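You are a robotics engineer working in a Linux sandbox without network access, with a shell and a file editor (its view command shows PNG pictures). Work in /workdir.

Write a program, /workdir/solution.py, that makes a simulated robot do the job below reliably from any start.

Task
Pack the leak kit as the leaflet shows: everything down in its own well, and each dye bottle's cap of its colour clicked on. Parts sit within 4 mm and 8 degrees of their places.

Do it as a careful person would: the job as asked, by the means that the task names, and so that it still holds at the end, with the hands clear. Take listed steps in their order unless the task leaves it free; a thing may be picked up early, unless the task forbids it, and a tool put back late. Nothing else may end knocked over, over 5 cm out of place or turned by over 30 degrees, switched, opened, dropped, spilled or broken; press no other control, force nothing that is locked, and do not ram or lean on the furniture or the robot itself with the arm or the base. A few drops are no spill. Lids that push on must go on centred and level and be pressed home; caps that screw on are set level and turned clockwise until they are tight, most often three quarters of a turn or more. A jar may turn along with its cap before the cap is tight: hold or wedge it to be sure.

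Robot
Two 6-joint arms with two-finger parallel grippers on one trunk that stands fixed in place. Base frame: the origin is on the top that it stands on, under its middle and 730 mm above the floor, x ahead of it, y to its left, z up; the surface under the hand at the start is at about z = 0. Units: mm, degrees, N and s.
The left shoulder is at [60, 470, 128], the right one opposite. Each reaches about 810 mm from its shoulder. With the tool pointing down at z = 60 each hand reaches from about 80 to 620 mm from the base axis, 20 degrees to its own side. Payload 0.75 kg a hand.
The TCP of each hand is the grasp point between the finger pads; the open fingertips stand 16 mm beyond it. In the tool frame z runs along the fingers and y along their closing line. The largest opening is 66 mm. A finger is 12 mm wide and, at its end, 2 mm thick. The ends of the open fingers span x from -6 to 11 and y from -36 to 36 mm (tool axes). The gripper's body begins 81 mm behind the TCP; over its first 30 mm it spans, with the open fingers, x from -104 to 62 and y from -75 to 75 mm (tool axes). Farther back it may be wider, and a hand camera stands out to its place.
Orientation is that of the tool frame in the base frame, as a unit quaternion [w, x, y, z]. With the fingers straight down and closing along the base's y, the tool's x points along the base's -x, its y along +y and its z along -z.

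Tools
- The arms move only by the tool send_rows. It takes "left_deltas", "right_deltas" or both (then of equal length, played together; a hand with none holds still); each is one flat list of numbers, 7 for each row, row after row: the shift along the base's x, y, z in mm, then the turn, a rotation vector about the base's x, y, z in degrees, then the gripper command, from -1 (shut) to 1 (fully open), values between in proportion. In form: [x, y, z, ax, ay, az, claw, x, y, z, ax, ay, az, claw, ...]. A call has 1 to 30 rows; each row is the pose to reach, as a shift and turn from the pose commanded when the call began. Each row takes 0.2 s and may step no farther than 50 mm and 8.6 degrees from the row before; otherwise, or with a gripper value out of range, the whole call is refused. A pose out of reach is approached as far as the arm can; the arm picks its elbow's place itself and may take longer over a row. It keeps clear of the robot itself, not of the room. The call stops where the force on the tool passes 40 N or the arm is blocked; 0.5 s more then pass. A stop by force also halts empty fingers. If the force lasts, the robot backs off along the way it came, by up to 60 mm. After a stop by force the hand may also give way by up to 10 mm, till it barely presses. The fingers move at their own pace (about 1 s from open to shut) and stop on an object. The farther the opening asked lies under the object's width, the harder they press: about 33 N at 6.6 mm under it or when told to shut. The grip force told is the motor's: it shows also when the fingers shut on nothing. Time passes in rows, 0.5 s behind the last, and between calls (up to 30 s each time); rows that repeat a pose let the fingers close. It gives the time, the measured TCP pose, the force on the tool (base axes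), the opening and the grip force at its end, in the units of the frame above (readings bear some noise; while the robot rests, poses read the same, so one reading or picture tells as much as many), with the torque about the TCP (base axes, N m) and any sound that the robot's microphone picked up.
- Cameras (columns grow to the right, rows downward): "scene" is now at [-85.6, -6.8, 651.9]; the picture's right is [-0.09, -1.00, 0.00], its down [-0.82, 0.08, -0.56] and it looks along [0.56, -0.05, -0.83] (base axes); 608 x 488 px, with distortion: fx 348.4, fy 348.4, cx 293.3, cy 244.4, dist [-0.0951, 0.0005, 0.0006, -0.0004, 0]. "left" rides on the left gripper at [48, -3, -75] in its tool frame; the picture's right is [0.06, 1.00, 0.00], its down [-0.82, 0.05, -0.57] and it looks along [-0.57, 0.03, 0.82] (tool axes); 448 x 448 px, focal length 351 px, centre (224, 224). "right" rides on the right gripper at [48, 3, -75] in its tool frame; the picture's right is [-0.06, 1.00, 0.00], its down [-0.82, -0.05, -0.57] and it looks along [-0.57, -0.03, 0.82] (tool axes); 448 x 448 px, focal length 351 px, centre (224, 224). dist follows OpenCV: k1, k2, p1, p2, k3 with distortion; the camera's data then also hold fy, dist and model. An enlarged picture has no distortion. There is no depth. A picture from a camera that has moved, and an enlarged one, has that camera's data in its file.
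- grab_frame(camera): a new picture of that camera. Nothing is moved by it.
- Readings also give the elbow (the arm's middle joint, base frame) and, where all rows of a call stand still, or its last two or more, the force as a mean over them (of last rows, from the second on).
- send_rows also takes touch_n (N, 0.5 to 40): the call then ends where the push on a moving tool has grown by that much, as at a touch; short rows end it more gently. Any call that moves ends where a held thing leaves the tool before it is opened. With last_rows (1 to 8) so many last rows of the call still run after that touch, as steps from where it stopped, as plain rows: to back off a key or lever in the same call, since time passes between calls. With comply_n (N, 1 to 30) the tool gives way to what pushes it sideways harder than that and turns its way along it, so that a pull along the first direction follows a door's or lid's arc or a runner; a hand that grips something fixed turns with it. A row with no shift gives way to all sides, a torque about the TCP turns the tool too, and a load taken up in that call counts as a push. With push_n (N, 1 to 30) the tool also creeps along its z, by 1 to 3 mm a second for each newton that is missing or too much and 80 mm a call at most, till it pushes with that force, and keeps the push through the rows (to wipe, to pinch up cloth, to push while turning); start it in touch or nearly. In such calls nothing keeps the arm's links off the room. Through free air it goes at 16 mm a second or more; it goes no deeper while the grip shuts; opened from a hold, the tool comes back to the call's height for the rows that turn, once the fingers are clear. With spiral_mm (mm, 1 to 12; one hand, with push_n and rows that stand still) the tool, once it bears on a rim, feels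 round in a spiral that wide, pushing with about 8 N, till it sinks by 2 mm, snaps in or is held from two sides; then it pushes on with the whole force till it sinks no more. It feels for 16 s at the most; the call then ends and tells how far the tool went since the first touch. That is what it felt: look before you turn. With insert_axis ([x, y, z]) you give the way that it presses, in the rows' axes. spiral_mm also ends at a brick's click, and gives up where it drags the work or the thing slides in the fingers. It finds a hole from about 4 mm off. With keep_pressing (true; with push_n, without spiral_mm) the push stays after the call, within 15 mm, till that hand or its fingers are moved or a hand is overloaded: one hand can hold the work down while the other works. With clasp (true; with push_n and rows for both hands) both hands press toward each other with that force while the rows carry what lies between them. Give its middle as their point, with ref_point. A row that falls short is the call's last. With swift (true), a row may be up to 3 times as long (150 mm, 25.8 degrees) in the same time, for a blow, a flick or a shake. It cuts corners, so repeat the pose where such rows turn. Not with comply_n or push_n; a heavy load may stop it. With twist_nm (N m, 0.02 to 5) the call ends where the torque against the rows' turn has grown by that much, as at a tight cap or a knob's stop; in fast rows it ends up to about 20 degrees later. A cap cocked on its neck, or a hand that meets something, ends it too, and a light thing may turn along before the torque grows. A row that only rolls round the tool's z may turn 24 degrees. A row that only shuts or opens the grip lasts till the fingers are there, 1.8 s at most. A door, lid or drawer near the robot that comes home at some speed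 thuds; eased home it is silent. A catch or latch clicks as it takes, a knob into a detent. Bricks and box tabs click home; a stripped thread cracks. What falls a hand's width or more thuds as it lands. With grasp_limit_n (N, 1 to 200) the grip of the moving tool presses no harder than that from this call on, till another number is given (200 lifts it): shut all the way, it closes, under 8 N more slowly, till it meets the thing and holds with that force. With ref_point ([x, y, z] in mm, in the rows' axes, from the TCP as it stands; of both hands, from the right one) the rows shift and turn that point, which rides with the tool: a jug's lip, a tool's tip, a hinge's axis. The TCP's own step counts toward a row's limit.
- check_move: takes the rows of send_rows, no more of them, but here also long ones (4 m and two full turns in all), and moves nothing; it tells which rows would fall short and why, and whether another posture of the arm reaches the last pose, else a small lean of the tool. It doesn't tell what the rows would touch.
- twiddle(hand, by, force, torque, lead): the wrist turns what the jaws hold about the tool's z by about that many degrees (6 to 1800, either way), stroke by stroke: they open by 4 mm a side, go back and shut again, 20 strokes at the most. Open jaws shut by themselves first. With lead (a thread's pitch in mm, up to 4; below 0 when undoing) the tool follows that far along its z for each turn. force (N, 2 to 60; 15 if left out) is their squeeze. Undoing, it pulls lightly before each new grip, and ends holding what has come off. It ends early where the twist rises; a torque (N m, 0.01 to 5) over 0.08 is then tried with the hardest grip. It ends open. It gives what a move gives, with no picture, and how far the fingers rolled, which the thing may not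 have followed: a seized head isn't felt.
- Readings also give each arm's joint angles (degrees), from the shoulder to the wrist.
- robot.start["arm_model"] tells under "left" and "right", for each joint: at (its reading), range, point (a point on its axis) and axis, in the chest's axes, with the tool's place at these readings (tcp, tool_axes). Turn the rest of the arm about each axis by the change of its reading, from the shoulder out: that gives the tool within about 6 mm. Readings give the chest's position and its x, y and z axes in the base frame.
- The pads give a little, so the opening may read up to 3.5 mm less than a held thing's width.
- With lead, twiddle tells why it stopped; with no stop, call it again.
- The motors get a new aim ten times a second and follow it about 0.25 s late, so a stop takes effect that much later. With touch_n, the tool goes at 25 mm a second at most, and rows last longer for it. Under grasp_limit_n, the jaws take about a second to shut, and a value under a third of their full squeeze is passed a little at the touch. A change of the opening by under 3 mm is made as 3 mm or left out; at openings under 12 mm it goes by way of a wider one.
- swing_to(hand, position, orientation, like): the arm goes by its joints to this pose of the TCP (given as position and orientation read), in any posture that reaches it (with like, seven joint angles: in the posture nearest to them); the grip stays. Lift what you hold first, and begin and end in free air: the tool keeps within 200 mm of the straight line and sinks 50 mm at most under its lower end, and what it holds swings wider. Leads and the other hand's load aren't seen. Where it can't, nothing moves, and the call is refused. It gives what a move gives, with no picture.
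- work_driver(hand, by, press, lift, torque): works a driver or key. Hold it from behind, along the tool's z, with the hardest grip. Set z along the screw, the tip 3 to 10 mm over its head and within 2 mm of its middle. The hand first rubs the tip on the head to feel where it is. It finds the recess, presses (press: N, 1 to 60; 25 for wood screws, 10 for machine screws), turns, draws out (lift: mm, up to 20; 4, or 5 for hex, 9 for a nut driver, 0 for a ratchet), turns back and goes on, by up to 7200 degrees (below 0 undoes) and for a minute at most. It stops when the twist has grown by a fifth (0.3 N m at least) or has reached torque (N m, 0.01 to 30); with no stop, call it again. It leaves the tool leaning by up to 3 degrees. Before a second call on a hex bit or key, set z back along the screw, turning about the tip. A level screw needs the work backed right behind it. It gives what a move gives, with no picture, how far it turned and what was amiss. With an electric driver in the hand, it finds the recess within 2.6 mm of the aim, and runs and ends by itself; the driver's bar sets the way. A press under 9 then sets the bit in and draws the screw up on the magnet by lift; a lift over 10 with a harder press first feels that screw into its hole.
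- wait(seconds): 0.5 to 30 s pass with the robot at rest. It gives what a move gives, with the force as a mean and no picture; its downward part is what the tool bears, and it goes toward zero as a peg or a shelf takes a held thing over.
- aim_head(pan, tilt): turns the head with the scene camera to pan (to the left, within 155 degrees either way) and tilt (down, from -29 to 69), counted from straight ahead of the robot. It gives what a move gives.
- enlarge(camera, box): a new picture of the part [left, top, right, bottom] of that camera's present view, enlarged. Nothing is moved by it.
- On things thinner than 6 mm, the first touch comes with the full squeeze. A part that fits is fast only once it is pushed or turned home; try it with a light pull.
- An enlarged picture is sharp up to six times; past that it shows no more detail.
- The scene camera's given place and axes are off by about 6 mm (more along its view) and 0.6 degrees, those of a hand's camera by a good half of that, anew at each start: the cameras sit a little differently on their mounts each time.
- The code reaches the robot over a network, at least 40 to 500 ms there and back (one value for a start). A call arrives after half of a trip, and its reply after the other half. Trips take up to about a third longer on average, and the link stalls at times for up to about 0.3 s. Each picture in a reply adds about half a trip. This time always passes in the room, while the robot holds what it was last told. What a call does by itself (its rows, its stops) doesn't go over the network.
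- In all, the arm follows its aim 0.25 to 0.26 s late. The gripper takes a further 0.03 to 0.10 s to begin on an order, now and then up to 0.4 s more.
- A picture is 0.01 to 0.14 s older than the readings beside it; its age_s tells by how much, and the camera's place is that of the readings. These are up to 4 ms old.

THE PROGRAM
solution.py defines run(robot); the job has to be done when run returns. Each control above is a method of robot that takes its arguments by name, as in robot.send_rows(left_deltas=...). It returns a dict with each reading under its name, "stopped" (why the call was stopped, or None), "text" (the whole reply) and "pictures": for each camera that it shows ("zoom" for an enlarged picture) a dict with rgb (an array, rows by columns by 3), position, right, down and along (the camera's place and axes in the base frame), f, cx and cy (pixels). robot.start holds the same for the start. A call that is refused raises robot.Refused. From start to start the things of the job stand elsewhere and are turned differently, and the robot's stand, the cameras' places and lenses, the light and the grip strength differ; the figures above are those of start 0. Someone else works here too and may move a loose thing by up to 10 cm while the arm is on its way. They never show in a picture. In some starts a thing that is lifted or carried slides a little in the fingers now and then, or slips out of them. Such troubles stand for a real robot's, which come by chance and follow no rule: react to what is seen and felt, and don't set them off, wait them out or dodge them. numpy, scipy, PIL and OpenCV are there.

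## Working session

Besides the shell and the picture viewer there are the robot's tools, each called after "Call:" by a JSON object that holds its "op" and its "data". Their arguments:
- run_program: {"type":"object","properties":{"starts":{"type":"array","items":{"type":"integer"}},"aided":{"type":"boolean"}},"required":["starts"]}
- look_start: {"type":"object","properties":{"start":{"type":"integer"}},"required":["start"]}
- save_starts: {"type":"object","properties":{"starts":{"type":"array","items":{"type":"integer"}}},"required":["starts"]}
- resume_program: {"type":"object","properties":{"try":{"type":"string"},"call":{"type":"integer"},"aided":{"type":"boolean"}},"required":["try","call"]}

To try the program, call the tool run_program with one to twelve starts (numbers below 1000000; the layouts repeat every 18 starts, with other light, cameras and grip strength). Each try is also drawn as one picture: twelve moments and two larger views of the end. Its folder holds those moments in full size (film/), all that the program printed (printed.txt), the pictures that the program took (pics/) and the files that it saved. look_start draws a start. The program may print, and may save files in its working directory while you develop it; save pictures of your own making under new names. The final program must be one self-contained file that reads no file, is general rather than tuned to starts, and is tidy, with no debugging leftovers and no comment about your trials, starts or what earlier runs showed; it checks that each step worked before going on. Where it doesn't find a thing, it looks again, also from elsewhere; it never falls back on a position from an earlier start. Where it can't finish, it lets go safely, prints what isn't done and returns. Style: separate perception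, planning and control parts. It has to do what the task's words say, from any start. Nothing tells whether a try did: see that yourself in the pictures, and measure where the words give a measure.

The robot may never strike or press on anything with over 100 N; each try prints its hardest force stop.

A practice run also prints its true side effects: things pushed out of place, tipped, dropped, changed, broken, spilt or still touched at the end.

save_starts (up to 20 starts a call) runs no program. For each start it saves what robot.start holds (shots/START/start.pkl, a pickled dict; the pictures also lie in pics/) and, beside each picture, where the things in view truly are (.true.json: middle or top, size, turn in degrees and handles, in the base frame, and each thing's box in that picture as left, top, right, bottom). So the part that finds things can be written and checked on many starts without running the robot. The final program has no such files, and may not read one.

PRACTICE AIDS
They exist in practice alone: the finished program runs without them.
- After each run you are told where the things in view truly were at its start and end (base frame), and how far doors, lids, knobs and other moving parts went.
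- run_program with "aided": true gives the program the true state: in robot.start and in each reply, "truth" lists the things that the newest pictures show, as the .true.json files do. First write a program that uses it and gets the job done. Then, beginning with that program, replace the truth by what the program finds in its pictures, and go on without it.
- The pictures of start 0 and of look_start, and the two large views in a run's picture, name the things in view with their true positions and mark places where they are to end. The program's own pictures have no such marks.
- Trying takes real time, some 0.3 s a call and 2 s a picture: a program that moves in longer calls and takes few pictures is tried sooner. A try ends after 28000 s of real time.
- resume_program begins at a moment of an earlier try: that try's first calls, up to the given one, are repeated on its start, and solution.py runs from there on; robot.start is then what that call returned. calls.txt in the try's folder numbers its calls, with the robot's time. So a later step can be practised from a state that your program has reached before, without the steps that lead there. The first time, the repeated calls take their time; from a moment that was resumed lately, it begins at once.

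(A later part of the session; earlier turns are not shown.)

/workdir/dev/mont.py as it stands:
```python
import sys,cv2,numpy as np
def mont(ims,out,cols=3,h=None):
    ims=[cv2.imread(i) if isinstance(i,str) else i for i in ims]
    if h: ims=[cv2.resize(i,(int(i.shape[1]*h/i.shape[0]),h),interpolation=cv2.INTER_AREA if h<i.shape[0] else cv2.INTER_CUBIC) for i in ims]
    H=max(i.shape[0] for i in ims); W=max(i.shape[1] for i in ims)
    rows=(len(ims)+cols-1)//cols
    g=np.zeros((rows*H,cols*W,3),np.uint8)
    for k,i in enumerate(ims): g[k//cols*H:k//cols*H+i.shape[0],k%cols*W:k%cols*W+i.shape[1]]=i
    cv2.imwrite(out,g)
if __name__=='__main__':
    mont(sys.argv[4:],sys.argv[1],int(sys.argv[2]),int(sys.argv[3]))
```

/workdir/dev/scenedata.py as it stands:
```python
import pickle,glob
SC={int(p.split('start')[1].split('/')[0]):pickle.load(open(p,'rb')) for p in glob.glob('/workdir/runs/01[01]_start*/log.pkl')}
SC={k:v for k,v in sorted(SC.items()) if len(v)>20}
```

```bash
cd /workdir; cat src/c_kit.py
```

```text
# ======================================================================================
# The kit: the gripper, the case with its wells, the parts and the ways to hold them
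# ======================================================================================

class Gripper:
    """The gripper's build, in the tool frame."""

    FULL_OPENING = 66.
    TIP = np.array([2.5, 0, 15.5])
    SECTIONS = np.array([  # a finger at a level z: from x to x, and its inner and outer face beyond half the opening
        [15.5, -3, 8.5, 0, 2], [9, -5, 10.3, .6, 5], [1, -8, 12.3, 1.3, 9], [-9, -12, 15, 2.2, 13.5],
        [-20, -16, 18, 3.2, 18.5], [-32, -20, 22, 4.3, 24], [-46, -26, 28, 5.5, 29], [-62, -23, 25, 6, 30]])
    BALLS = np.array(  # rail, cameras, motor and wrist as (x, y, z, radius with a margin)
        [[x, y, z, 8] for x in (-18, 20) for y in np.linspace(-72, 72, 7) for z in (-81, -97)]
        + [[52, 0, -84, 18], [-12, 0, -118, 32], [0, 0, -160, 44], [0, 0, -200, 48]]
        + [[x, y, z, 20] for x, z in ((-76, -122), (-100, -113)) for y in (-9, 9)], float)

    @classmethod
    def fingers(cls, opening):
        """Points on the fingers' edges, for one opening or an array of them."""
        z, x0, x1, inner, outer = cls.SECTIONS.T
        one = np.vstack([np.c_[x, y, z] for x in (x0, x1) for y in (inner, outer)] + [np.c_[(x0 + x1) / 2, outer, z]])
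        one = one + np.multiply.outer(np.asarray(opening) / 2, Y)[..., None, :]
        return np.concatenate([one, one * (1, -1, 1)], -2)

    @classmethod
    def shape(cls, opening):
        """What the fingers may hide from a camera."""
        def ring(section, side):
            z, x0, x1, inner, outer = section + [.7, -1.2, 1.2, -.4, 1.5]
            return [(x, side * (opening / 2 + y), z) for x, y in ((x0, inner), (x1, inner), (x1, outer), (x0, outer))]
        levels = cls.SECTIONS[[0, 5, 6, 7]]
        return Shape([Prism(ring(a, side), ring(b, side), 'finger', spacing=30)
                      for side in (1, -1) for a, b in zip(levels, levels[1:])])


FOAM_TOP, MAT_TOP = 42., 12.
MAT_SPAN = np.array([[-128., -420], [232, 420]])
WELLS = {
    'widest bung': Well(-61.5, -117, 27, 16), 'wide bung': Well(-61.5, -51, 22, 16), 'narrow bung': Well(-61.5, 5, 18, 16),
    'narrowest bung': Well(-61.5, 53, 14.5, 16), 'bell': Well(-61.5, 115, 24, 14),
    'green bottle': Well(3.5, -125, 15, 20, 'green'), 'red bottle': Well(3.5, -75, 15, 20, 'red'),
    'blue bottle': Well(3.5, -25, 15, 20, 'blue'), 'gauge': Well(3.5, 33, 27, 13), 'stem': Well(3.5, 65.4, (8.4, 20), 13),
    'pack': Well(3.5, 123, (22, 15), 15.6), 'torch': Well(63.5, -85, (13.1, 53.6), 10.7),
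    'long rod': Well(50.5, 70, (8.1, 67.3), 5.7), 'short rod': Well(80.5, 70, (8.1, 45.3), 5.7)}
FOAM = Foam((98.3, 155), list(WELLS.values()), (17.05, 21.25))


def case_shape():
    """The case, from the middle of its foam's top."""
    (a, b), wall, heights = FOAM.half, 3.9, (MAT_TOP - FOAM_TOP, 3.9)
    sides = [((a, a + wall), (-b - wall, b + wall)), ((-a, a), (b, b + wall))]
    return Shape([FOAM] + [block(xs, ys, heights, 'orange', spin(2, turn), 6) for xs, ys in sides for turn in (0, 180)])


def fixture_shapes():
    """The mat, the table, the stops round the case and the cradles of the rods and the torch, in the case's frame."""
    floor, mat = pose(-FOAM_TOP * Z), pose((MAT_TOP - FOAM_TOP) * Z)
    stops = [((102.5, 112), (126, 156)), ((102.5, 112), (-156, -126)), ((-15, 15), (159, 169))]
    shapes = [Shape([block(*MAT_SPAN.T, (0, MAT_TOP), 'mat', floor, 8)]),
              Shape([block((-900, MAT_SPAN[1, 0]), (-900, 900), (-30, 0), 'table', floor, 200)]),
              Shape([block(xs, ys, (0, 9), 'stop', mat @ spin(2, turn)) for xs, ys in stops for turn in (0, 180)])]
    for y, span, r in ((-140, 39, 12), (15, 49.5, 7), (170, 33, 7)):
        pieces = [((-r - 4.5, r + 4.5), (0, 7)), ((r + .5, r + 4.5), (7, r + 10)), ((-r - 4.5, -r - .5), (7, r + 10))]
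        shapes.append(Shape([block(xs, (-4, 4), zs, 'wood', mat @ pose([172, y + end, 0]))
                             for xs, zs in pieces for end in (-span, span)]))
    return shapes


def leaflet_shape():
    """The leaflet on its stand, from the middle of the stand's underside; it faces along x."""
    board = block((-4, 0), (-210, 210), (0, 300), 'white', pose([96, 0, 5]) @ spin(1, -30), 8)
    struts = [Prism(*[[(-84, y + d, 4), (90, y + d, 4), (-29, y + d, 213)] for d in (-2, 2)], 'card', spacing=8)
              for y in (-126, 126)]
    return Shape([block((-96.5, 96.5), (-210, 210), (0, 4), 'card', spacing=8), board] + struts)


class Pinch:
    """Grasps that close on a spot of a part: along the y axis of a frame turned by each azimuth round its z, the
    tool coming down that z and then pitched round the closing line; bite is how far the tips pass the spot."""

    def __init__(self, spot, width, azimuths, pitches, bites, cost=0., frame=np.eye(3)):
        azimuth, pitch, bite = (a.ravel() for a in np.meshgrid(azimuths, pitches, bites))
        turn = frame @ about(2, azimuth) @ about(1, pitch) @ DOWN
        self.poses = pose(spot, turn) @ pose(np.outer(bite, Z) - Gripper.TIP)
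        self.widths, self.costs = np.full(len(bite), float(width)), cost + .5 * (max(bites) - bite)


class Part:
    """A loose part, built round the z axis of its frame.

    rests: its poses on a level ground, the usual one first; spins: the turns that change nothing about it;
    seat: its pose when packed, in the frame of the case or (a cap) of its bottle; depth: how far it goes in there;
    drop: how far above its seat it may be let go; squeeze: the grip's force.
    """

    def __init__(self, name, solids, rests, spins, pinches, seat, depth, drop, squeeze, bottle=None):
        self.name, self.shape, self.spins, self.pose = name, Shape(solids), spins, None
        self.seat, self.depth, self.drop, self.squeeze, self.bottle = seat, depth, drop, squeeze, bottle
        rims = np.vstack([solid.creases[0] for solid in solids])
        self.skin = rims[np.unique(np.round(rims / 7), axis=0, return_index=True)[1]]
        self.middle = self.shape.middle * Z
        self.rests = [pose(turn=turn) @ pose(-self.middle) for turn in rests]
        self.rests = [shifted(rest, -apply(rest, rims)[:, 2].min() * Z) for rest in self.rests]
        grasps, widths, costs = (np.concatenate([getattr(p, key) for p in pinches]) for key in ('poses', 'widths', 'costs'))
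        touching = apply(grasps, Gripper.fingers(widths + 1))
        free = self.shape.distance(touching.reshape(-1, 3), 1).reshape(len(grasps), -1).min(1) > 0
        self.grasps, self.widths, self.costs = grasps[free], widths[free], costs[free]
        self.openings = np.minimum(self.widths + 12, Gripper.FULL_OPENING)

    @property
    def round(self):
        return len(self.spins) > 2

    def centre(self):
        return apply(self.pose, [self.middle])[0]


UPRIGHT, LYING = np.eye(3), about(1, 90)
ROUND, HALF_TURN, NO_TURN = (spin(2, np.arange(0, 360, step)) for step in (15, 180, 360))
HALF_CIRCLE, CIRCLE = np.arange(0, 180, 15), np.arange(0, 360, 15)


def pitches(most, step=10):
    return np.arange(-most, most + 1, step)


def seat_in(name, turn=np.eye(3), offset=(0, 0, 0)):
    well = WELLS[name]
    return pose(np.r_[well.centre, -well.depth] + offset, turn), well.depth


def bung(name, radius, wing):
    plate = radius - 1.4
    solids = lathe([(plate, 0, ''), (plate, 2.8, 'yellow'), (radius, 4.8, 'rubber'), (radius, 20.4, 'rubber'),
                    (plate, 22.4, 'rubber'), (plate, 24.8, 'yellow'), (8.45, 24.8, ''), (8.45, 40, 'yellow'),
                    (4.8, 40, ''), (4.8, 50, 'steel')]) + [block((-wing, wing), (-3.4, 3.4), (32.5, 46.2), 'yellow')]
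    pinches = [Pinch(35 * Z, 16.9, [0], pitches(130), [7]),
               Pinch(18 * Z, 2 * radius, HALF_CIRCLE, pitches(120, 15), [4], 2.5)]
    rests = [UPRIGHT] + [LYING @ about(2, roll) for roll in (0, 45, 90, 135)]
    return Part(name, solids, rests, HALF_TURN, pinches, *seat_in(name, about(2, 90)), 7, 30)


def bell():
    solids = lathe([(20, 0, ''), (23, 5, 'grey'), (23, 19.3, 'grey'), (9.2, 34, 'grey'), (7.95, 34, ''), (7.95, 52, 'brass')])
    pinches = [Pinch(44 * Z, 15.9, [0], pitches(130), [7]), Pinch(16 * Z, 46, [0], pitches(120), [4], 4)]
    return Part('bell', solids, [UPRIGHT, LYING, about(1, 122)], ROUND, pinches, *seat_in('bell'), 6, 25)


def gauge():
    level = pose(10 * Z, LYING)
    solids = lathe([(22, 0, ''), (22, 4, 'zinc'), (24.85, 4, ''), (24.85, 20, 'zinc')]) + [
        Cup(25.6, 20, 25, 'zinc', 23.05, 21, 'dial'), block((20, 38), (-6.6, 6.6), (3.4, 16.6), 'brass'),
        Cone(6, 38, 6, 50, 'brass', level)]
    pinches = [Pinch(19.5 * Z, 51.2, np.r_[pitches(45, 15), 180 + pitches(45, 15)], pitches(120), [5.5])]
    rests = [UPRIGHT, about(0, 90), about(0, -90), about(1, -90), about(0, 180)]
    return Part('gauge', solids, rests, NO_TURN, pinches, *seat_in('gauge', about(2, 90)), 6, 30)


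def pack():
    pinches = [Pinch(27 * Z, 28, [90], pitches(130), [9]), Pinch(27 * Z, 42, [0], pitches(130), [9], .5)]
    return Part('pack', [block((-13.85, 13.85), (-20.7, 20.7), (0, 36), 'white')], [UPRIGHT, LYING, about(0, 90)],
                HALF_TURN, pinches, *seat_in('pack', about(2, 90)), 6, 7)


def stick(name, profile, squeeze):
    """A rod or the torch."""
    radius, half = max(p[0] for p in profile), profile[-1][1]
    pinches = [Pinch(off * Z, 2 * radius, [0], np.r_[90 + pitches(70), -90 + pitches(70)], [4, 7], abs(off) / 8)
               for off in half * np.array([-.4, -.2, 0, .2, .4])]
    return Part(name, lathe(profile), [LYING], ROUND, pinches, *seat_in(name, about(0, -90), radius * Z), 9, squeeze)


def rod(name, half):
    ends = [-half, -.715 * half - 5.85, -.715 * half + 5.85, .715 * half - 5.85, .715 * half + 5.85, half]
    return stick(name, [(7.05, z, 'steel' if k % 2 else 'brass') for k, z in enumerate(ends)], 30)


def bottle(colour):
    solids = lathe([(12.7, 0, ''), (14.1, 1.3, colour), (14.1, 26, colour), (14.1, 45.5, 'white'), (14.1, 50.3, colour),
                    (8.45, 56.3, colour), (4.9, 56.3, ''), (4.9, 69.4, 'white'), (2.35, 72, 'white')])
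    pinches = [Pinch(40 * Z, 28.2, [0], pitches(140), [9])]
    return Part(colour + ' bottle', solids, [UPRIGHT, LYING], ROUND, pinches, *seat_in(colour + ' bottle'), 6, 15)


def cap(colour, its_bottle):
    solids = lathe([(9.7, 2, ''), (9.7, 21.5, colour), (7.2, 24, colour)]) + [
        Cup(9.7, -2, 0, colour, 6, -1.9, colour + ' bore', spin(0, 180))]
    pinches = [Pinch(13 * Z, 19.4, [0], pitches(170), [4, 6.5]), Pinch(12 * Z, 24, [0], [0], [4, 6.5], 2, about(0, 90)),
               Pinch(12 * Z, 24, [0], [0], [4, 6.5], 2, about(0, -90))]
    return Part(colour + ' cap', solids, [LYING, UPRIGHT, about(0, 180)], ROUND, pinches, pose(56.3 * Z), 15.7, 0, 30, its_bottle)


def kit():
    """The parts, grouped by the steps of the leaflet."""
    bottles = {colour: bottle(colour) for colour in ('blue', 'red', 'green')}
    torch = stick('torch', [(10.7, -52, ''), (11.95, -50.7, 'purple'), (11.95, 50.7, 'purple'), (10.7, 52, 'purple')], 25)
    return [[bung('widest bung', 26, 18.4), bung('wide bung', 21, 18.4), bung('narrow bung', 17, 18.4),
             bung('narrowest bung', 13.5, 14.7)], [pack(), gauge(), bell()], [rod('long rod', 66), rod('short rod', 44), torch],
            list(bottles.values()), [cap(colour, b) for colour, b in bottles.items()]]


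class World:
    """Where everything is believed to be."""

    def __init__(self):
        self.steps = kit()
        self.parts = [part for step in self.steps for part in step]
        self.case_shape, self.fixtures, self.leaflet_shape = case_shape(), fixture_shapes(), leaflet_shape()
        self.case = self.leaflet = None

    def bodies(self, *left_out):
        """The shapes with their poses."""
        fixed = [(shape, self.case) for shape in [self.case_shape] + self.fixtures] + [(self.leaflet_shape, self.leaflet)]
        return [(shape, T) for shape, T in fixed + [(part.shape, part.pose) for part in self.parts]
                if T is not None and not any(shape is other for other in left_out)]

    def level(self, xy):
        """The height of the foam, the mat or the table at these places."""
        local = (np.asarray(xy) - self.case[:2, 3]) @ self.case[:2, :2]
        on_mat = ((local > MAT_SPAN[0]) & (local < MAT_SPAN[1])).all(-1)
        return np.where((np.abs(local) < FOAM.half + 4).all(-1), FOAM_TOP, MAT_TOP * on_mat)

    def seat(self, part):
        return (part.bottle.pose if part.bottle else self.case) @ part.seat
```

```bash
cd /workdir; cat src/d_vision.py
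```

```text
# ======================================================================================
# Perception: pictures, and fitting shapes to their edges
# ======================================================================================

def tones(rgb):
    """Colours as (red against green, yellow against blue, brightness), all blind to the light's strength."""
    log = np.log(np.asarray(rgb, np.float32) + 20)
    return log @ np.array([[.9, .45, .2], [-.9, .45, .2], [0, -.9, .2]], np.float32)


PAINT_TONES = tones(list(PAINTS.values()))
FICKLE = np.isin(list(PAINTS), ['steel', 'grey', 'zinc', 'white', 'card', 'unknown'])


class View:
    """A picture without distortion, and the pose of its camera (x right, y down, z along the view)."""

    def __init__(self, picture, place=None):
        self.rgb, self.f = picture['rgb'], picture['f']
        self.centre = np.array([picture['cx'], picture['cy']]) - .5
        self.size = np.array(self.rgb.shape[1::-1])
        if place is None:
            axes = np.array([picture[k] for k in ('right', 'down', 'along')]).T
            place = pose(picture['position'], Rotation.from_matrix(axes).as_matrix())
        self.place = place
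        self.smooth = cv2.GaussianBlur(self.rgb.astype(np.float32), (0, 0), .7)
        self.tones = tones(self.smooth)

    @property
    def eye(self):
        return self.place[:3, 3]

    def project(self, points):
        local = (np.asarray(points, float) - self.eye) @ self.place[:3, :3]
        return local[..., :2] / np.maximum(local[..., 2:], 1e-3) * self.f + self.centre

    def rays(self, pixels):
        flat = (np.asarray(pixels, float) - self.centre) / self.f
        return unit(np.concatenate([flat, np.ones_like(flat[..., :1])], -1)) @ self.place[:3, :3].T

    def on_level(self, pixels, z):
        rays = self.rays(pixels)
        return self.eye + rays * (z - self.eye[2]) / rays[..., 2:]

    def shows(self, pixels, margin=3):
        return ((pixels > margin) & (pixels < self.size - 1 - margin)).all(-1)


def sample(image, pixels):
    pixels = pixels.astype(np.float32)
    return cv2.remap(image, pixels[..., 0], pixels[..., 1], cv2.INTER_LINEAR, borderMode=cv2.BORDER_REPLICATE)


class Contour:
    """The edges of a shape that should show in a view, each with the change of tone expected across it."""

    def __init__(self, view, shape, T, around, most=700):
        self.view = view
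        points, ways = shape.edges((view.eye - T[:3, 3]) @ T[:3, :3])
        keep = np.flatnonzero(view.shows(view.project(apply(T, points))))
        keep = keep[::len(keep) // (2 * most) + 1]
        self.points, self.ways = points[keep], ways[keep]
        pixels, normals, scale = self.project(T)
        step = normals * np.maximum(.45 * scale, 1.1)[:, None]
        depth, paint, which = (a.reshape(2, -1) for a in cast(
            [(shape, T)] + around, view.eye, view.rays(np.vstack([pixels - step, pixels + step]))))
        beyond = depth - np.linalg.norm(apply(T, self.points) - view.eye, axis=1)
        slack = 1.5 + 6 * np.maximum(.45, 1.1 / scale)
        seen = ((np.abs(beyond) < slack) & (which == 0)).any(0) & ((beyond > -slack) | (which == 0)).all(0)
        change = PAINT_TONES[paint[1]] - PAINT_TONES[paint[0]]
        seen &= (beyond > -2 * slack).all(0) & (paint[0] != paint[1]) & (paint != PAINT['finger']).all(0)
        fickle = FICKLE[paint].any(0) & (np.linalg.norm(change[:, :2], axis=1) < .35) & (np.abs(change[:, 2]) < .33)
        seen &= fickle | (np.linalg.norm(change, axis=1) > .12)
        self.points, self.ways, self.change, self.fickle = self.points[seen], self.ways[seen], change[seen], fickle[seen]

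    def project(self, T):
        """Where the edge points fall, the edges' normals there, and pixels per mm."""
        world = apply(T, self.points)
        pixels = self.view.project(world)
        along = unit(self.view.project(world + .1 * self.ways @ T[:3, :3].T) - pixels)
        return pixels, along[:, ::-1] * (1, -1), self.view.f / np.linalg.norm(world - self.view.eye, axis=1)

    def strength(self, pixels, normals, offsets):
        """How well the picture's change of tone matches the expected one, at these offsets across each edge."""
        line = pixels[:, None] + normals[:, None] * offsets[:, None]
        along, across = 1.2 * normals[:, None, ::-1] * (1, -1), 1.2 * normals[:, None]
        change = sum(sample(self.view.tones, line + k * along + across) - sample(self.view.tones, line + k * along - across)
                     for k in (-1, 1)) / 2
        expected = np.linalg.norm(self.change, axis=1)[:, None]
        match, size = np.maximum((change * self.change[:, None]).sum(-1) / (expected + 1e-6), 0), np.linalg.norm(change, axis=-1)
        return np.where(self.fickle[:, None], size / .2, match ** 3 / (size ** 2 + 1e-6) / (.15 + .3 * expected))

    def search(self, T, reach):
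        """The picture's edge next to each expected one: where it lies, and how far it can be trusted."""
        pixels, normals, scale = self.project(T)
        span = float(np.clip(reach * np.median(scale), 2.5, 70))
        offsets = np.linspace(-span, span, 2 * int(min(span, 30) + 1) + 1)
        strength = self.strength(pixels, normals, offsets)
        peak = (strength[:, 1:-1] >= strength[:, :-2]) & (strength[:, 1:-1] >= strength[:, 2:])
        liking = np.sqrt(strength[:, 1:-1]) * peak * np.exp(-(offsets[1:-1] / span) ** 2 * .7)
        best, rows = liking.argmax(1) + 1, np.arange(len(pixels))
        found = pixels + normals * offsets[best][:, None]
        close = np.linspace(-2.5, 2.5, 11)
        for _ in range(2):
            colours = sample(self.view.smooth, found[:, None] + normals[:, None] * close[:, None])
            rise = np.maximum((np.diff(colours, axis=1) * (colours[:, -2] - colours[:, 1])[:, None]).sum(-1), 0) ** 2
            found = found + normals * (rise @ (close[1:] - .25) / (rise.sum(1) + 1e-6))[:, None]
        return found, np.clip((strength[rows, best] - .08) / .3, 0, 1) * peak.any(1) * self.view.shows(found)

    def equations(self, T, pivot, found):
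        """Distances (mm) to the found edges, and their change with a shift (mm) and a turn (degrees) about pivot."""
        pixels, normals, scale = self.project(T)
        world = apply(T, self.points)
        local = (world - self.view.eye) @ self.view.place[:3, :3]
        slope = np.c_[normals, -(normals * local[:, :2]).sum(1) / local[:, 2]] * self.view.f / local[:, 2:]
        slope = slope @ self.view.place[:3, :3].T / scale[:, None]
        return ((found - pixels) * normals).sum(1) / scale, np.c_[slope, np.radians(np.cross(world - pivot, slope))], scale


class Fit:
    """A shape's pose, fitted to the edges in some views.

    spread is the doubt about the guess: three shifts (mm) and three turns (degrees) in the axes of the views' frame.
    quality is the share of the expected edges that the pictures bear out.
    """

    def __init__(self, views, shape, guess, around, spread, reach=4., pivot=None, most=700):
        local_pivot = shape.middle if pivot is None else np.asarray(pivot, float)
        self.pose, self.quality, self.count, self.contours = guess, 0., 0, []
        prior = np.diag(np.asarray(spread, float) ** -2.) if np.ndim(spread) == 1 else np.linalg.inv(spread)
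        self.information, start = prior, apply(guess, [local_pivot])[0]
        reaches = [r for r in (16, 11, 7, 4.5, 3, 2, 1.3) if r < reach * 1.2] + [.8, .6]
        for k, r in enumerate(reaches):
            if k % 2 == 0:
                self.contours = [c for c in (Contour(v, shape, self.pose, around, most) for v in views) if len(c.points)]
            if sum(len(c.points) for c in self.contours) < 12:
                return
            matches = [c.search(self.pose, r) for c in self.contours]
            trust = np.concatenate([m[1] for m in matches])
            for _ in range(3):
                centre = apply(self.pose, [local_pivot])[0]
                error, slope, scale = (np.concatenate(a) for a in zip(
                    *[c.equations(self.pose, centre, m[0]) for c, m in zip(self.contours, matches)]))
                width = np.maximum(.3 * r, .6 / scale)
                weight = trust / (1 + (error / width) ** 2) ** 2 / (3 * width) ** 2
                self.information = prior + (slope.T * weight) @ slope
                strayed = np.r_[centre - start, rotvec(self.pose @ inverse(guess))]
                step = np.linalg.solve(self.information, (slope.T * weight) @ error - prior @ strayed)
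                self.pose = shifted(turned(self.pose, rot(step[3:]), centre), step[:3])
        self.good = (trust > .25) & (np.abs(error) < np.maximum(.45, 1.2 / scale))
        self.count, self.quality = int(self.good.sum()), float(self.good.mean())
```

```bash
cd /workdir; cat src/d_wsearch.py; cat dev/t_scene.py; cat dev/env.py
```

```text
# ======================================================================================
# Perception: searching pictures for the case, the leaflet and the parts
# ======================================================================================

PLAIN = [PAINT[name] for name in ('mat', 'foam', 'table')]


class Survey:
    """A view at half its size, with how well the known bodies explain each of its pixels."""

    def __init__(self, view, bodies):
        self.view, (width, height) = view, view.size // 2
        self.pixels = 2 * grid(range(width), range(height)) + .5
        self.rays = view.rays(self.pixels).reshape(-1, 3)
        self.depth, paint, _ = cast(bodies, view.eye, self.rays)
        self.paint = paint.reshape(height, width)
        self.tones = cv2.resize(view.tones[:2 * height, :2 * width], (int(width), int(height)), interpolation=cv2.INTER_AREA)
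        plain = np.isin(self.paint, PLAIN if (paint == PAINT['mat']).mean() < .03 else PAINT['mat'])
        if plain.any():
            self.tones = self.tones - np.median(self.tones[plain] - PAINT_TONES[self.paint[plain]], 0)
        self.misfits, self.known = {}, np.where(self.paint == PAINT['unknown'], 3, 6).astype(np.float32)
        self.explain(self.paint)

    def misfit(self, paint):
        """How unlike a paint each pixel is; shade and glare make a colour paler, but keep its hue."""
        if paint not in self.misfits:
            tone = PAINT_TONES[paint]
            strength, hue = np.linalg.norm(tone[:2]), unit(tone[:2])
            axes = np.array([np.r_[hue, 0] / (.12 + .25 * strength), np.r_[-hue[1], hue[0], 0] / (.06 + .08 * strength), Z / .27])
            axes *= 2 if paint in PLAIN else 1
            self.misfits[paint] = np.minimum((((self.tones - tone) @ axes.T.astype(np.float32)) ** 2).sum(-1), 9)
        return self.misfits[paint]

    def explain(self, paints):
        for paint in np.unique(paints[paints >= 0]):
            near = cv2.dilate((paints == paint).astype(np.uint8), np.ones((3, 3), np.uint8)) > 0
            self.known[near] = np.minimum(self.known, self.misfit(paint))[near]

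    def add(self, shape, T):
        """Takes one more body as known, with all that lies within its outline."""
        depth, paint, _ = cast([(shape, T)], self.view.eye, self.rays)
        inside = (depth < self.depth).reshape(self.paint.shape)
        self.explain(np.where(inside, paint.reshape(inside.shape), -1))
        self.known[inside] = 0

    def sweep(self, shape, T, shifts):
        """How much better the pixels are explained, on the mean, with the shape at T moved by each of the shifts."""
        view, middle = self.view, apply(T, [shape.middle])[0]
        places = (middle + shifts - view.eye) @ view.place[:3, :3]
        T, scale = shifted(T, shifts.mean(0)), view.f / places[:, 2].mean()
        size = np.sort(shape.high - shape.low)
        steps = np.arange(-shape.reach, shape.reach, np.sqrt(size[1] * size[2]) / 13) * scale * 1.3
        offsets = grid(steps, steps).reshape(-1, 2)
        _, paints, which = cast([(shape, T)], view.eye, view.rays(view.project(middle + shifts.mean(0)) + offsets))
        kinds, layer, counts = np.unique(paints[which == 0], return_inverse=True, return_counts=True)
        gains = np.pad([self.known - self.misfit(paint) for paint in kinds], ((0, 0), (1, 1), (1, 1)), constant_values=-1)
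        centres, sizes = view.project(middle + shifts).astype(np.float32), (view.f / scale / places[:, 2:]).astype(np.float32)
        u, v = (np.clip((centres[:, k:k + 1] + sizes * offsets[which == 0, k].astype(np.float32)) / 2 + 1.25, 0,
                        gains.shape[2 - k] - 1).astype(np.int32) for k in (0, 1))
        return gains[layer, v, u] @ (counts[layer] ** -.5 / np.sqrt(counts).sum())


def likely_poses(surveys, shape, poses, places, count, apart):
    """The best (score, pose, view) triples for a shape at these poses moved to these places, some way apart."""
    found = []
    for survey in surveys:
        pixels = survey.view.project(places)
        here = places[survey.view.shows(pixels, 25)]
        for T in poses if len(here) else ():
            scores = survey.sweep(shape, T, here)
            for _ in range(3):
                best = scores.argmax()
                found.append((scores[best], shifted(T, here[best]), survey.view))
                scores[np.linalg.norm(here - here[best], axis=1) < apart] = -np.inf
    found.sort(key=lambda triple: -triple[0])
    kept = []
    for triple in found:
        near = [other for other in kept if np.linalg.norm(apply(other[1] - triple[1], [shape.middle])) < apart]
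        if len(kept) < count and len(near) < 3 and all(np.abs(other[1] - triple[1])[:3, :3].max() > .3 for other in near):
            kept.append(triple)
    return kept


class Overview:
    """The scene camera, its pose set right by the case that stands level on the mat."""

    def __init__(self, robot):
        self.robot, self.fix = robot, np.eye(4)
        self.aim(0)

    def aim(self, pan):
        self.robot.aim_head(pan=float(pan), tilt=50.)
        self.whole = self.robot.grab_frame(camera='scene')['pictures']['scene']

    def look(self, centre, radius):
        """An enlarged view of what lies within radius of a point."""
        whole = View(self.whole)
        local = (np.asarray(centre) - whole.eye) @ whole.place[:3, :3]
        flat, (k1, k2) = local[:2] / local[2], self.whole['dist'][:2]
        half = np.minimum(radius / local[2] * whole.f * whole.size / whole.size[1], whole.size / 2 - 1)
        middle = flat * (1 + k1 * (flat @ flat) + k2 * (flat @ flat) ** 2) * whole.f + whole.centre
        middle = np.clip(middle, half, whole.size - half)
        view = View(self.robot.enlarge(camera='scene', box=np.r_[middle - half, middle + half].tolist())['pictures']['zoom'])
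        view.place = self.fix @ view.place
        return view


class Finder:
    """Keeps the world's poses in step with what the cameras show."""

    RESTING, ASKEW = [5, 5, 1.5, 1, 1, 12], [6, 6, 6, 12, 12, 12]

    def __init__(self, world, overview):
        self.world, self.overview = world, overview

    def find_case(self):
        world, view = self.world, self.overview.look([460, 0, FOAM_TOP], 330)
        ground = [(world.fixtures[0], pose([460, y, FOAM_TOP])) for y in (-150, 150)]
        places = np.insert(grid(range(330, 620, 10), range(-250, 251, 10)).reshape(-1, 2), 2, FOAM_TOP, 1)
        guesses = likely_poses([Survey(view, ground)], world.case_shape, spin(2, np.arange(0, 360, 10)), places, 4, 40)
        fit = max((Fit([view], world.case_shape, T, ground, [20, 20, 8, .6, .6, 6], 16) for _, T, _ in guesses),
                  key=lambda fit: fit.quality)
        fit = Fit([view], world.case_shape, fit.pose, [(shape, fit.pose) for shape in world.fixtures], [8, 8, 8, .6, .6, 2], 3)
        if fit.quality > .6:
            world.case = pose(np.r_[fit.pose[:2, 3], FOAM_TOP], about(2, heading(fit.pose[:3, 0])))
            self.overview.fix = world.case @ inverse(fit.pose) @ self.overview.fix
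        return world.case is not None

    def find_leaflet(self):
        world, view = self.world, self.overview.look([200, 0, 80], 400)
        around, shape = world.bodies(world.leaflet_shape), world.leaflet_shape
        places = np.insert(grid(range(100, 300, 8), range(-240, 241, 8)).reshape(-1, 2), 2, 0, 1)
        guesses = likely_poses([Survey(view, around)], shape, spin(2, pitches(35, 5)), places, 4, 30)
        fit = max((Fit([view], shape, T, around, [20, 20, 1, .2, .2, 5], 16) for _, T, _ in guesses), key=lambda fit: fit.quality)
        world.leaflet = fit.pose if fit.quality > .4 else None
        return world.leaflet is not None

    def surveys(self, views, *left_out):
        bodies = self.world.bodies(*[part.shape for part in self.world.parts])
        surveys = [Survey(view, bodies) for view in views]
        for survey in surveys:
            for part in self.world.parts:
                if part.pose is not None and part not in left_out:
                    survey.add(part.shape, part.pose)
        return surveys

    def search(self, part, surveys, places, rests):
        """Looks for a part that rests in one of these ways at one of these places; gives the best fit, if it is good."""
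        world, places = self.world, np.c_[places, self.world.level(places)]
        guesses = []
        for rest in rests:
            upright = abs(rest[2, 2]) > .99
            yaws = [0] if upright and part.round else np.arange(0, 180 if upright and len(part.spins) == 2 else 360, 20)
            guesses += likely_poses(surveys, part.shape, spin(2, yaws) @ rest, places, 5, 15)
        best, merit = None, 0
        for score, T, view in sorted(guesses, key=lambda triple: -triple[0])[:7]:
            if score > 0 and (best is None or score / 8 + 1 > merit):
                fit = Fit([view], part.shape, T, world.bodies(part.shape), self.RESTING, 4.5)
                fit.score = score
                if fit.quality + score / 8 > merit:
                    best, merit = fit, fit.quality + score / 8
        return best
from env import *
from scenedata import SC
class Ov:
    def __init__(s,L): s.L=L; s.fix=np.eye(4)
    def view(s,x): v=View(x['pic']); v.place=s.fix@v.place; return v
    def look(s,c,r): return s.view([x for x in s.L if x['tag']==('case' if r==330 else 'leaflet')][0])
if __name__=='__main__':
  ims=[]
  for k in [int(a) for a in sys.argv[1:]] or SC:
    L=SC[k]; W=World(); ov=Ov(L); F=Finder(W,ov); t=time.time()
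    tr=dict(zip(NAMES,L[1]['truth'])); rod=tr['long rod']['centre']; C=pose([rod[0]-172,rod[1]-15,42])
    print(k,F.find_case(),difference(W.case,C),'%.1f'%(time.time()-t),F.find_leaflet(),W.leaflet[:3,3],heading(W.leaflet[:3,0]).round(1),'%.1f'%(time.time()-t))
    back=C@inverse(W.case)
    S=F.surveys([ov.view(x) for x in L if x['tag']=='tile']); t1=time.time()-t
    places=grid(range(180,740,4),range(-560,561,4)).reshape(-1,2); out=[]
    for p in sorted(W.parts,key=lambda p:-np.prod(p.shape.high-p.shape.low)):
        f=F.search(p,S,places,p.rests[:2 if 'bottle' in p.name else 1])
        if f is None: out.append(p.name+' NONE'); continue
        p.pose=f.pose
        for s in S: s.add(p.shape,p.pose)
        c=apply(back@p.pose,[p.shape.middle])[0]; e=min(np.linalg.norm(c-t['centre']) for t in L[1]['truth'] if t['name'].split()[-1]==p.name.split()[-1] and (p.name.split()[-1] in('cap','bottle') or t is tr[p.name]))
        out.append('%s %.0f q%.2f s%.1f'%(p.name.replace('bottle','b').replace(' bung','').replace(' cap','c'),e,f.quality,f.score)+('!!!' if e>5 else ''))
    print('  ',' | '.join(out),'t %.1f %.1f'%(t1,time.time()-t),flush=True)
import sys,glob,pickle,time,json; sys.path.insert(0,'/workdir/dev')
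exec(compile(''.join(open(f).read() for f in sorted(glob.glob('/workdir/src/*.py'))),'solution','exec'))
from mont import mont
np.set_printoptions(precision=2,suppress=True,linewidth=200)
def draw(fit,k=0,scale=1):
    c=fit.contours[k]; im=cv2.resize(c.view.rgb[...,::-1].copy(),None,fx=scale,fy=scale,interpolation=cv2.INTER_CUBIC)
    off=sum(len(x.points) for x in fit.contours[:k])
    for p,g in zip(c.project(fit.pose)[0],fit.good[off:]): cv2.circle(im,tuple(np.round(((p+.5)*scale-.5)*8).astype(int)),8,(0,255,0) if g else (255,0,255),-1,cv2.LINE_AA,3)
    return im
NAMES=['widest bung','wide bung','narrow bung','narrowest bung','green bottle','red bottle','blue bottle','bell','gauge','pack','torch','long rod','short rod','green cap','red cap','blue cap']
```

```bash
cd /workdir; cat src/e_kin.py src/g_arm.py; cat dev/p3.py
```

```text
# ======================================================================================
# Kinematics, and their calibration against what the hand's camera sees
# ======================================================================================

class Kinematics:
    """One arm: as its readings tell it (nominal), and as it truly stands (tool, camera).

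    The true arm differs by an offset in each joint, and by the seats of the shoulder and of the camera.
    """

    LOW, HIGH = np.array([-100, -70, 21, -105, 14, -171]), np.array([100, 66, 150, 105, 121, 171])
    DOUBT = np.r_[np.full(6, 2.), 8, 8, 8, .6, .6, .6, 3.5, 3.5, 3.5, .4, .4, .4]
    FLANGE = np.array([[0, 0, 1], [0, 1, 0], [-1, 0, 0.]])

    def __init__(self, model, chest, mount):
        points = np.array(model['point']) + chest
        self.shoulder, self.side, self.mount = points[1], np.sign(points[1, 1]), mount
        upper = points[3] - points[1]
        self.upper, self.fore = np.linalg.norm(upper), np.linalg.norm(points[5] - points[3])
        self.hand = np.linalg.norm(np.array(model['tcp']) + chest - points[5])
        self.crook = angle_between(upper, Z) * np.sign(upper[:2] @ (points[5] - points[3])[:2]) - model['at'][1]
        self.errors, self.sightings = np.zeros(18), []

    def nominal(self, q):
        """The tool's pose, the elbow and the wrist."""
        q = np.asarray(q, float)
        waist = about(2, -self.side * q[..., 0])
        elbow = self.shoulder + (waist @ about(1, q[..., 1] + self.crook))[..., 2] * self.upper
        fore = waist @ about(1, q[..., 1] + q[..., 2] - 90)
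        wrist = elbow + fore[..., 0] * self.fore
        turn = (fore @ about(0, -self.side * q[..., 3]) @ about(1, q[..., 4]) @ about(0, -self.side * q[..., 5])
                @ self.FLANGE)
        return pose(wrist + turn[..., 2] * self.hand, turn), elbow, wrist

    def stand(self, errors):
        return pose(self.shoulder) @ twist(errors[6:12]) @ pose(-self.shoulder)

    def tool(self, q, errors=None):
        errors = self.errors if errors is None else errors
        return self.stand(errors) @ self.nominal(q + errors[:6])[0]

    def lens(self, errors=None):
        """The camera's pose in the tool frame."""
        return self.mount @ twist((self.errors if errors is None else errors)[12:])

    def solve(self, T):
        """The joint readings that put the tool at the poses T, and whether the arm can take them."""
        T = inverse(self.stand(self.errors)) @ T
        wrist = T[..., :3, 3] - T[..., :3, 2] * self.hand - self.shoulder
        far, out = np.linalg.norm(wrist, axis=-1), np.hypot(wrist[..., 0], wrist[..., 1])
        cosine = (self.upper ** 2 + far ** 2 - self.fore ** 2) / (2 * self.upper * far)
        lean = np.arctan2(out, wrist[..., 2]) - np.arccos(np.clip(cosine, -1, 1))
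        pitch = np.degrees(np.arctan2(self.upper * np.cos(lean) - wrist[..., 2], out - self.upper * np.sin(lean)))
        bearing, lift = np.degrees(np.arctan2(wrist[..., 1], wrist[..., 0])), np.degrees(lean) - self.crook
        m = np.swapaxes(about(2, bearing) @ about(1, pitch), -1, -2) @ T[..., :3, :3] @ self.FLANGE.T
        rolls = -self.side * np.degrees([np.arctan2(m[..., 1, 0], -m[..., 2, 0]), np.arctan2(m[..., 0, 1], m[..., 0, 2])])
        q = np.stack([-self.side * bearing, lift, pitch + 90 - lift, rolls[0],
                      np.degrees(np.arccos(np.clip(m[..., 0, 0], -1, 1))), rolls[1]], -1) - self.errors[:6]
        return q, (cosine < 1) & (q > self.LOW).all(-1) & (q < self.HIGH).all(-1)

    def jacobian(self, q):
        """Shift and turn of the tool for a degree of each joint."""
        return difference(self.nominal(q + .01 * np.eye(6))[0], self.nominal(q)[0]).T / .01

    def learn(self, q, seen, about_point, covariance):
        """Refits the errors, given one more true camera pose with the covariance of its shift and turn about a point."""
        floor = np.diag([.3, .3, .3, .08, .08, .08]) ** 2
        lever = pose(apply(inverse(seen), [about_point])[0])
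        self.sightings.append((q, seen @ lever, lever, np.linalg.cholesky(np.linalg.inv(covariance + floor)).T))
        joints, targets, levers, weights = (np.array(a) for a in zip(*self.sightings))

        def misfit(errors):
            return (weights @ difference(self.tool(joints, errors) @ self.lens(errors) @ levers, targets)[..., None])[..., 0]

        trust = np.ones(len(joints))
        for _ in range(4):
            now = misfit(self.errors)
            slope = np.stack([(misfit(self.errors + .01 * e) - now) / .01 for e in np.eye(18)], -1)
            normal = np.einsum('n,nki,nkj->ij', trust, slope, slope) + np.diag(self.DOUBT ** -2)
            pull = np.einsum('n,nki,nk->i', trust, slope, now) + self.errors / self.DOUBT ** 2
            self.errors = self.errors - np.linalg.solve(normal, pull)
            trust = 1 / (1 + (misfit(self.errors) ** 2).sum(1) / 40)


# ======================================================================================
# Control: moving one arm and its fingers
# ======================================================================================

class Blocked(Exception):
    """A move was stopped before its end."""


class Arm:
    """Moves one arm by joint paths, aiming ahead of each joint by its sag and its friction."""

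    FULL_OPENING = 66.

    def __init__(self, robot, name):
        self.robot, self.name, self.reading = robot, name, robot.start
        mount = inverse(self.read_pose()) @ View(robot.start['pictures'][name]).place
        self.kin = Kinematics(robot.start['arm_model'][name], np.array(robot.start['chest position']), mount)
        self.opening, self.aim = self.FULL_OPENING, None
        self.way, self.trim = np.zeros(6), np.zeros(6)

    def value(self, key):
        return self.reading[f'{self.name}_{key}']

    def read_pose(self):
        w, x, y, z = self.value('orientation')
        return pose(self.value('position'), Rotation.from_quat([x, y, z, w]).as_matrix())

    def joints(self):
        """The joint readings, sharpened by the finer reading of the tool's pose."""
        q = np.delete(np.array(self.value('joint angles')), 2)
        weight = 1 / np.array([.1, .1, .1, .06, .06, .06])
        slope = self.kin.jacobian(q) * weight[:, None]
        miss = difference(self.read_pose(), self.kin.nominal(q)[0]) * weight
        return q + np.linalg.solve(slope.T @ slope + np.eye(6) / .05 ** 2, slope.T @ miss)

    def tool(self):
        return self.kin.tool(self.joints())

    def width(self):
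        return self.value('gripper_width')

    def lag(self, q, way):
        """By how much the joints stay off their aim at q, when they last moved this way (-1 to 1 each)."""
        T, elbow, wrist = self.kin.nominal(q)
        out = [np.linalg.norm(p[:2] - self.kin.shoulder[:2]) for p in (elbow, wrist, wrist + 75 * T[:3, 2])]
        load = np.dot(out, [8.9e-3, 3.7e-3, 7.4e-3]) * np.array([0, 1, 0, 0, 0, 0])
        return .21 * load + [0, 0, .33, 0, .08, 0] - way * (.07 * load + [.16, .63, .45, .19, .27, .22])

    def anchor(self):
        """Makes the commanded pose known again, by commanding the present one outright. Needs free air."""
        q = self.joints()
        self.way, self.trim = np.zeros(6), np.zeros(6)
        self.aim = q - self.lag(q, self.way)
        T = self.kin.nominal(self.aim)[0]
        x, y, z, w = Rotation.from_matrix(T[:3, :3]).as_quat()
        self.reading = self.robot.swing_to(hand=self.name, position=T[:3, 3].tolist(), like=np.insert(q, 2, 0).tolist(),
                                           orientation=[float(w), float(x), float(y), float(z)])

    def play(self, aims, **options):
        """Sends one row for each aim (and more where aims lie too far apart); returns the replies' text."""
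        rows = [self.aim]
        for aim in aims:
            step = difference(self.kin.nominal(aim)[0], self.kin.nominal(rows[-1])[0])
            parts = int(max(np.linalg.norm(step[:3]) / 47, np.linalg.norm(step[3:]) / 8.2)) + 1
            rows += list(np.linspace(rows[-1], aim, parts + 1)[1:])
        rows, told = np.array(rows[1:]), ''
        while len(rows):
            deltas = difference(self.kin.nominal(rows[:30])[0], self.kin.nominal(self.aim)[0])
            count = int(np.argmax(np.r_[np.linalg.norm(deltas[:, 3:], axis=1), 180] > 165))
            flat = np.c_[deltas[:count], np.full(count, 2 * self.opening / self.FULL_OPENING - 1)].ravel().tolist()
            self.reading = self.robot.send_rows(**{self.name + '_deltas': flat}, **options)
            self.aim, rows, told = rows[count - 1], rows[count:], told + self.reading['text']
            if self.reading['stopped']:
                self.aim = self.joints() - self.lag(self.joints(), self.way)
                raise Blocked(self.reading['stopped'])
        return told

    def follow(self, path, speed=200., **options):
        """Goes through the joint readings of a path, setting off and arriving gently."""
        corners = np.vstack([self.joints(), path])
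        dense = np.vstack([np.linspace(a, b, int(np.abs(b - a).max()) + 2)[:-1] for a, b in zip(corners, corners[1:])]
                          + [corners[-1]])
        poses = self.kin.nominal(dense)[0]
        steps = difference(poses[1:], poses[:-1])
        spans = np.maximum(np.linalg.norm(steps[:, :3], axis=1), 5.2 * np.linalg.norm(steps[:, 3:], axis=1))
        gone = np.r_[0, np.cumsum(spans + 1e-6)]
        count = int(gone[-1] / (.2 * speed)) + 1
        pace = np.r_[.4, np.ones(count - 1), .5, .15] if count > 1 else np.array([.6, .4])
        stations = np.array([np.interp(np.cumsum(pace) / pace.sum() * gone[-1], gone, joint) for joint in dense.T]).T
        aims, before = [], corners[0]
        for q in stations:
            self.way = np.clip(self.way + (q - before) / .08, -1, 1)
            aims.append(q - self.lag(q, self.way) + self.trim)
            before = q
        return self.play(aims, **options)

    def settle(self, goal, within=.6, height=1.5, tries=5):
        """Nudges the joints till the tool is this near (sideways, and in height) to where the goal readings put it."""
        for _ in range(tries):
            q = self.joints()
            miss = difference(self.kin.nominal(goal)[0], self.kin.nominal(q)[0])
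            if np.linalg.norm(miss[:2]) < within and abs(miss[2]) < height and np.linalg.norm(miss[3:]) < 1:
                return True
            error = goal - q
            active = np.abs(error) > [.03, height / 14, .08, .12, .12, .4]
            way = np.where(active, np.sign(error), self.way)
            self.play([self.aim + active * .9 * error + .8 * (self.lag(q, self.way) - self.lag(q, way))])
            self.way = way
        return False

    def grip(self, opening, force=200.):
        """Sets the fingers, and waits till they are there or hold something."""
        rows = 1 + int(abs(opening - self.width()) / 33)
        self.opening = opening
        return self.play([self.aim] * rows, grasp_limit_n=float(force))

    def look(self, box=None):
        """A view from the hand's camera, placed by the calibration."""
        reply = self.robot.grab_frame(camera=self.name) if box is None else self.robot.enlarge(camera=self.name, box=box)
        return View(reply['pictures'][self.name if box is None else 'zoom'], self.tool() @ self.kin.lens())
import signal,pickle,time
def _bark(*a): raise SystemExit('watchdog')
W1=dict(b52=(-65,-117,27,16),b42=(-65,-51,22,16),b34=(-65,5,18,16),b27=(-65,53,14.5,16),bell=(-65,115,24,14),
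 green=(0,-125,15,20),red=(0,-75,15,20),blue=(0,-25,15,20),gauge=(0,33,27,13),stem=(0,65.4,(8.4,20),13),pack=(0,123,(22,15),15.6),
 torch=(60,-85,(13.1,53.6),10.7),lrod=(47,70,(8.1,67.3),5.7),srod=(77,70,(8.1,45.3),5.7))
def case_shape():
    wells=[Well(v[0]+3.5,*v[1:],ring=k if k in('red','green','blue') else None) for k,v in W1.items()]
    a,b,wall,rimh=98.3,155,3.9,3.9
    rims=[block((-a-wall,-a),(-b-wall,b+wall),(-30,rimh),'orange',spacing=6),block((a,a+wall),(-b-wall,b+wall),(-30,rimh),'orange',spacing=6),
          block((-a,a),(-b-wall,-b),(-30,rimh),'orange',spacing=6),block((-a,a),(b,b+wall),(-30,rimh),'orange',spacing=6)]
    return Shape([Foam((a,b),wells,(17.05,21.25))]+rims)
FING=Shape([Prism([(-8,s*31,18),(13,s*31,18),(13,s*37,18),(-8,s*37,18)],[(-12,s*31,-60),(22,s*31,-60),(22,s*80,-60),(-12,s*80,-60)],'finger') for s in(1,-1)])
GROUND=Shape([block((300,720),(-480,350),(0,12),'mat',spacing=100),block((-300,720),(-900,900),(-10,0),'table',spacing=100)])
GP=np.array([[x,y,z] for x in(-6,11) for y in(-36,36) for z in(16,)]+[[x,y,z] for x in(-30,30) for y in(-75,75) for z in(-81,-111)]+[[x,y,z] for x in(-104,62) for y in(-22,22) for z in(-81,-130)],float)
DOWN=np.diag([-1.,1,-1])
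def clear(a,q,foot=284,y0=-198,y1=222,zmin=60):
    T,el,wr=a.kin.nominal(q); T=a.kin.tool(q); sh=a.kin.shoulder; p=T[:3,3]
    G=apply(T,GP)
    out=(G[:,0]<335)|(G[:,0]>531)|(G[:,1]<-240)|(G[:,1]>100)
    if (G[:,2]<np.where(out,97,zmin)).any(): return False
    t=np.linspace(0,1,12)[:,None]
    A=np.vstack([sh+(el-sh)*t,el+(wr-el)*t,wr+(p-wr)*t*.5]); rad=np.r_[np.full(len(A),65),np.full(len(G),25)]
    P=np.vstack([A,G])-[foot,0,5]; u=np.array([-.5,0,.866])
    s=np.clip(P@u,0,300); C=s[:,None]*u; C[:,1]=np.clip(P[:,1],y0,y1)
    return (np.linalg.norm(P-C,axis=1)>rad).all()
def path_ok(a,q0,q1): return all(clear(a,q0+(q1-q0)*t) for t in np.linspace(.08,1,13))
def tilted(a,p,tilt,side,roll):
    return pose(p,about(2,heading(p-a.kin.shoulder))@about(0,side)@about(1,-tilt)@about(2,roll)@DOWN)
def run(robot):
    signal.signal(signal.SIGALRM,_bark); signal.alarm(1000)
    log=[]
    try: go(robot,log)
    finally: pickle.dump(log,open('log.pkl','wb'))
def go(robot,log):
    np.set_printoptions(precision=2,suppress=True,linewidth=200)
    rng=np.random.default_rng(1); S=case_shape(); C=pose([433,-70,42])
    arms={h:Arm(robot,h) for h in('left','right')}
    truth=robot.start['truth']
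    def home(a): return a.kin.solve(pose([330,a.kin.side*480,250],DOWN))[0]
    def goto(a,q):
        if path_ok(a,a.joints(),q): a.follow([q]); return True
        for k in range(100):
            v,ok=a.kin.solve(pose([rng.uniform(330,450),a.kin.side*rng.uniform(100,450),rng.uniform(180,280)],DOWN))
            v[5]=(a.joints()[5]+q[5])/2
            if ok and path_ok(a,a.joints(),v) and path_ok(a,v,q): a.follow([v,q]); return True
        print('no path'); return False
    def shot(a,box,tag,**k):
        r=robot.grab_frame(camera=a.name) if box is None else robot.enlarge(camera=a.name,box=[float(b) for b in box])
        pic=r['pictures'][a.name if box is None else 'zoom']
        log.append(dict(tag=tag,h=a.name,pic=pic,q=a.joints(),width=a.width(),tool=a.tool(),cam=a.tool()@a.kin.lens(),**k)); return View(pic,log[-1]['cam'])
    for a in arms.values():
        a.anchor(); a.follow([home(a)])
    for a in arms.values():
        n=0
        for _ in range(5000):
            if n>=9: break
            p=C[:3,3]+[rng.uniform(-90,90),rng.uniform(-130,130),rng.uniform(60,130)]
            q,ok=a.kin.solve(tilted(a,p,rng.uniform(-5,45),rng.uniform(-25,25),rng.uniform(-150,150)))
            if not ok: continue
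            cam=a.kin.tool(q)@a.kin.lens(); c,d=cam[:3,3],cam[:3,2]
            hit=c+d*(42-c[2])/d[2]-C[:3,3]
            if d[2]>-.5 or abs(hit[0])>80 or abs(hit[1])>140 or not clear(a,q) or not goto(a,q): continue
            e0=difference(a.kin.nominal(a.joints())[0],a.kin.nominal(q)[0]); t=a.reading['time_s']
            ok=a.settle(q); e1=difference(a.kin.nominal(a.joints())[0],a.kin.nominal(q)[0])
            v=shot(a,None,'cal'); n+=1
            f=Fit([v],S,C,[(FING,a.tool()),(GROUND,np.eye(4))],[20,20,20,4,4,4],reach=16)
            f=Fit([v],S,f.pose,[(FING,a.tool()),(GROUND,np.eye(4))],[20,20,20,4,4,4],reach=3)
            print(a.name,'e0',e0,ok,'%.1f'%(a.reading['time_s']-t),e1[:3],'q %.2f'%f.quality,difference(f.pose,C))
            if f.quality>.7: a.kin.learn(a.joints(),C@inverse(f.pose)@v.place,apply(C,[S.middle])[0],np.linalg.inv(f.information))
        print(a.kin.errors); log.append(dict(tag='errors',h=a.name,errors=a.kin.errors,lens=a.kin.lens()))
        for t in truth:
            c=np.array(t['centre'])
            if (c[1]>0)!=(a.kin.side>0): continue
            for el in (25,48,75):
                for _ in range(3000):
                    az=rng.uniform(0,360); e=el+rng.uniform(-6,6); dist=rng.uniform(150,200)/np.sin(np.radians(e))**.6
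                    d=about(2,az)@about(1,e)@X
                    Rc=np.array([unit(np.cross(Z,d)),np.cross(d,unit(np.cross(Z,d))),d]).T@about(2,rng.uniform(-40,40))@about(0,rng.uniform(-12,5))
                    q,ok=a.kin.solve(pose(c-d*dist,Rc)@inverse(a.kin.lens()))
                    if ok and abs(q[5]-a.joints()[5])<100+_/10 and clear(a,q): break
                else: print('no view',t['name'],el); continue
                if not goto(a,q): continue
                cam=a.tool()@a.kin.lens(); l=apply(inverse(cam),[c])[0]; u=l[:2]/l[2]*350.7+224; r=(np.linalg.norm(t['size'])/2+4)/l[2]*350.7
                shot(a,np.clip([u[0]-r,u[1]-r,u[0]+r,u[1]+r],0,448),'thing',thing=t)
        goto(a,a.kin.solve(pose([330,a.kin.side*620,110],DOWN))[0])
        for w in (66,50,35,20,0):
            a.grip(w); print('asked',w,'got',a.width(),a.reading['time_s']); shot(a,None,'finger'); shot(a,[84,90,364,370],'fingerzoom')
        a.grip(66); goto(a,home(a))
    L,R=arms['left'],arms['right']
    for w,roll in((66,0),(66,90),(20,90),(20,0),(20,-90),(20,45)):
        goto(L,L.kin.solve(pose([380,120,150],about(2,roll)@DOWN))[0]); L.grip(w)
        if len([x for x in log if x['tag']=='hand'])==0: goto(R,R.kin.solve(pose([400,-130,210],about(2,90)@about(1,-40)@DOWN))[0])
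        shot(R,None,'hand',other=L.tool(),w=L.width())
        r=robot.enlarge(camera='scene',box=[130,60,290,220]); log.append(dict(tag='handscene',pic=r['pictures']['zoom'],other=L.tool(),w=L.width()))
```

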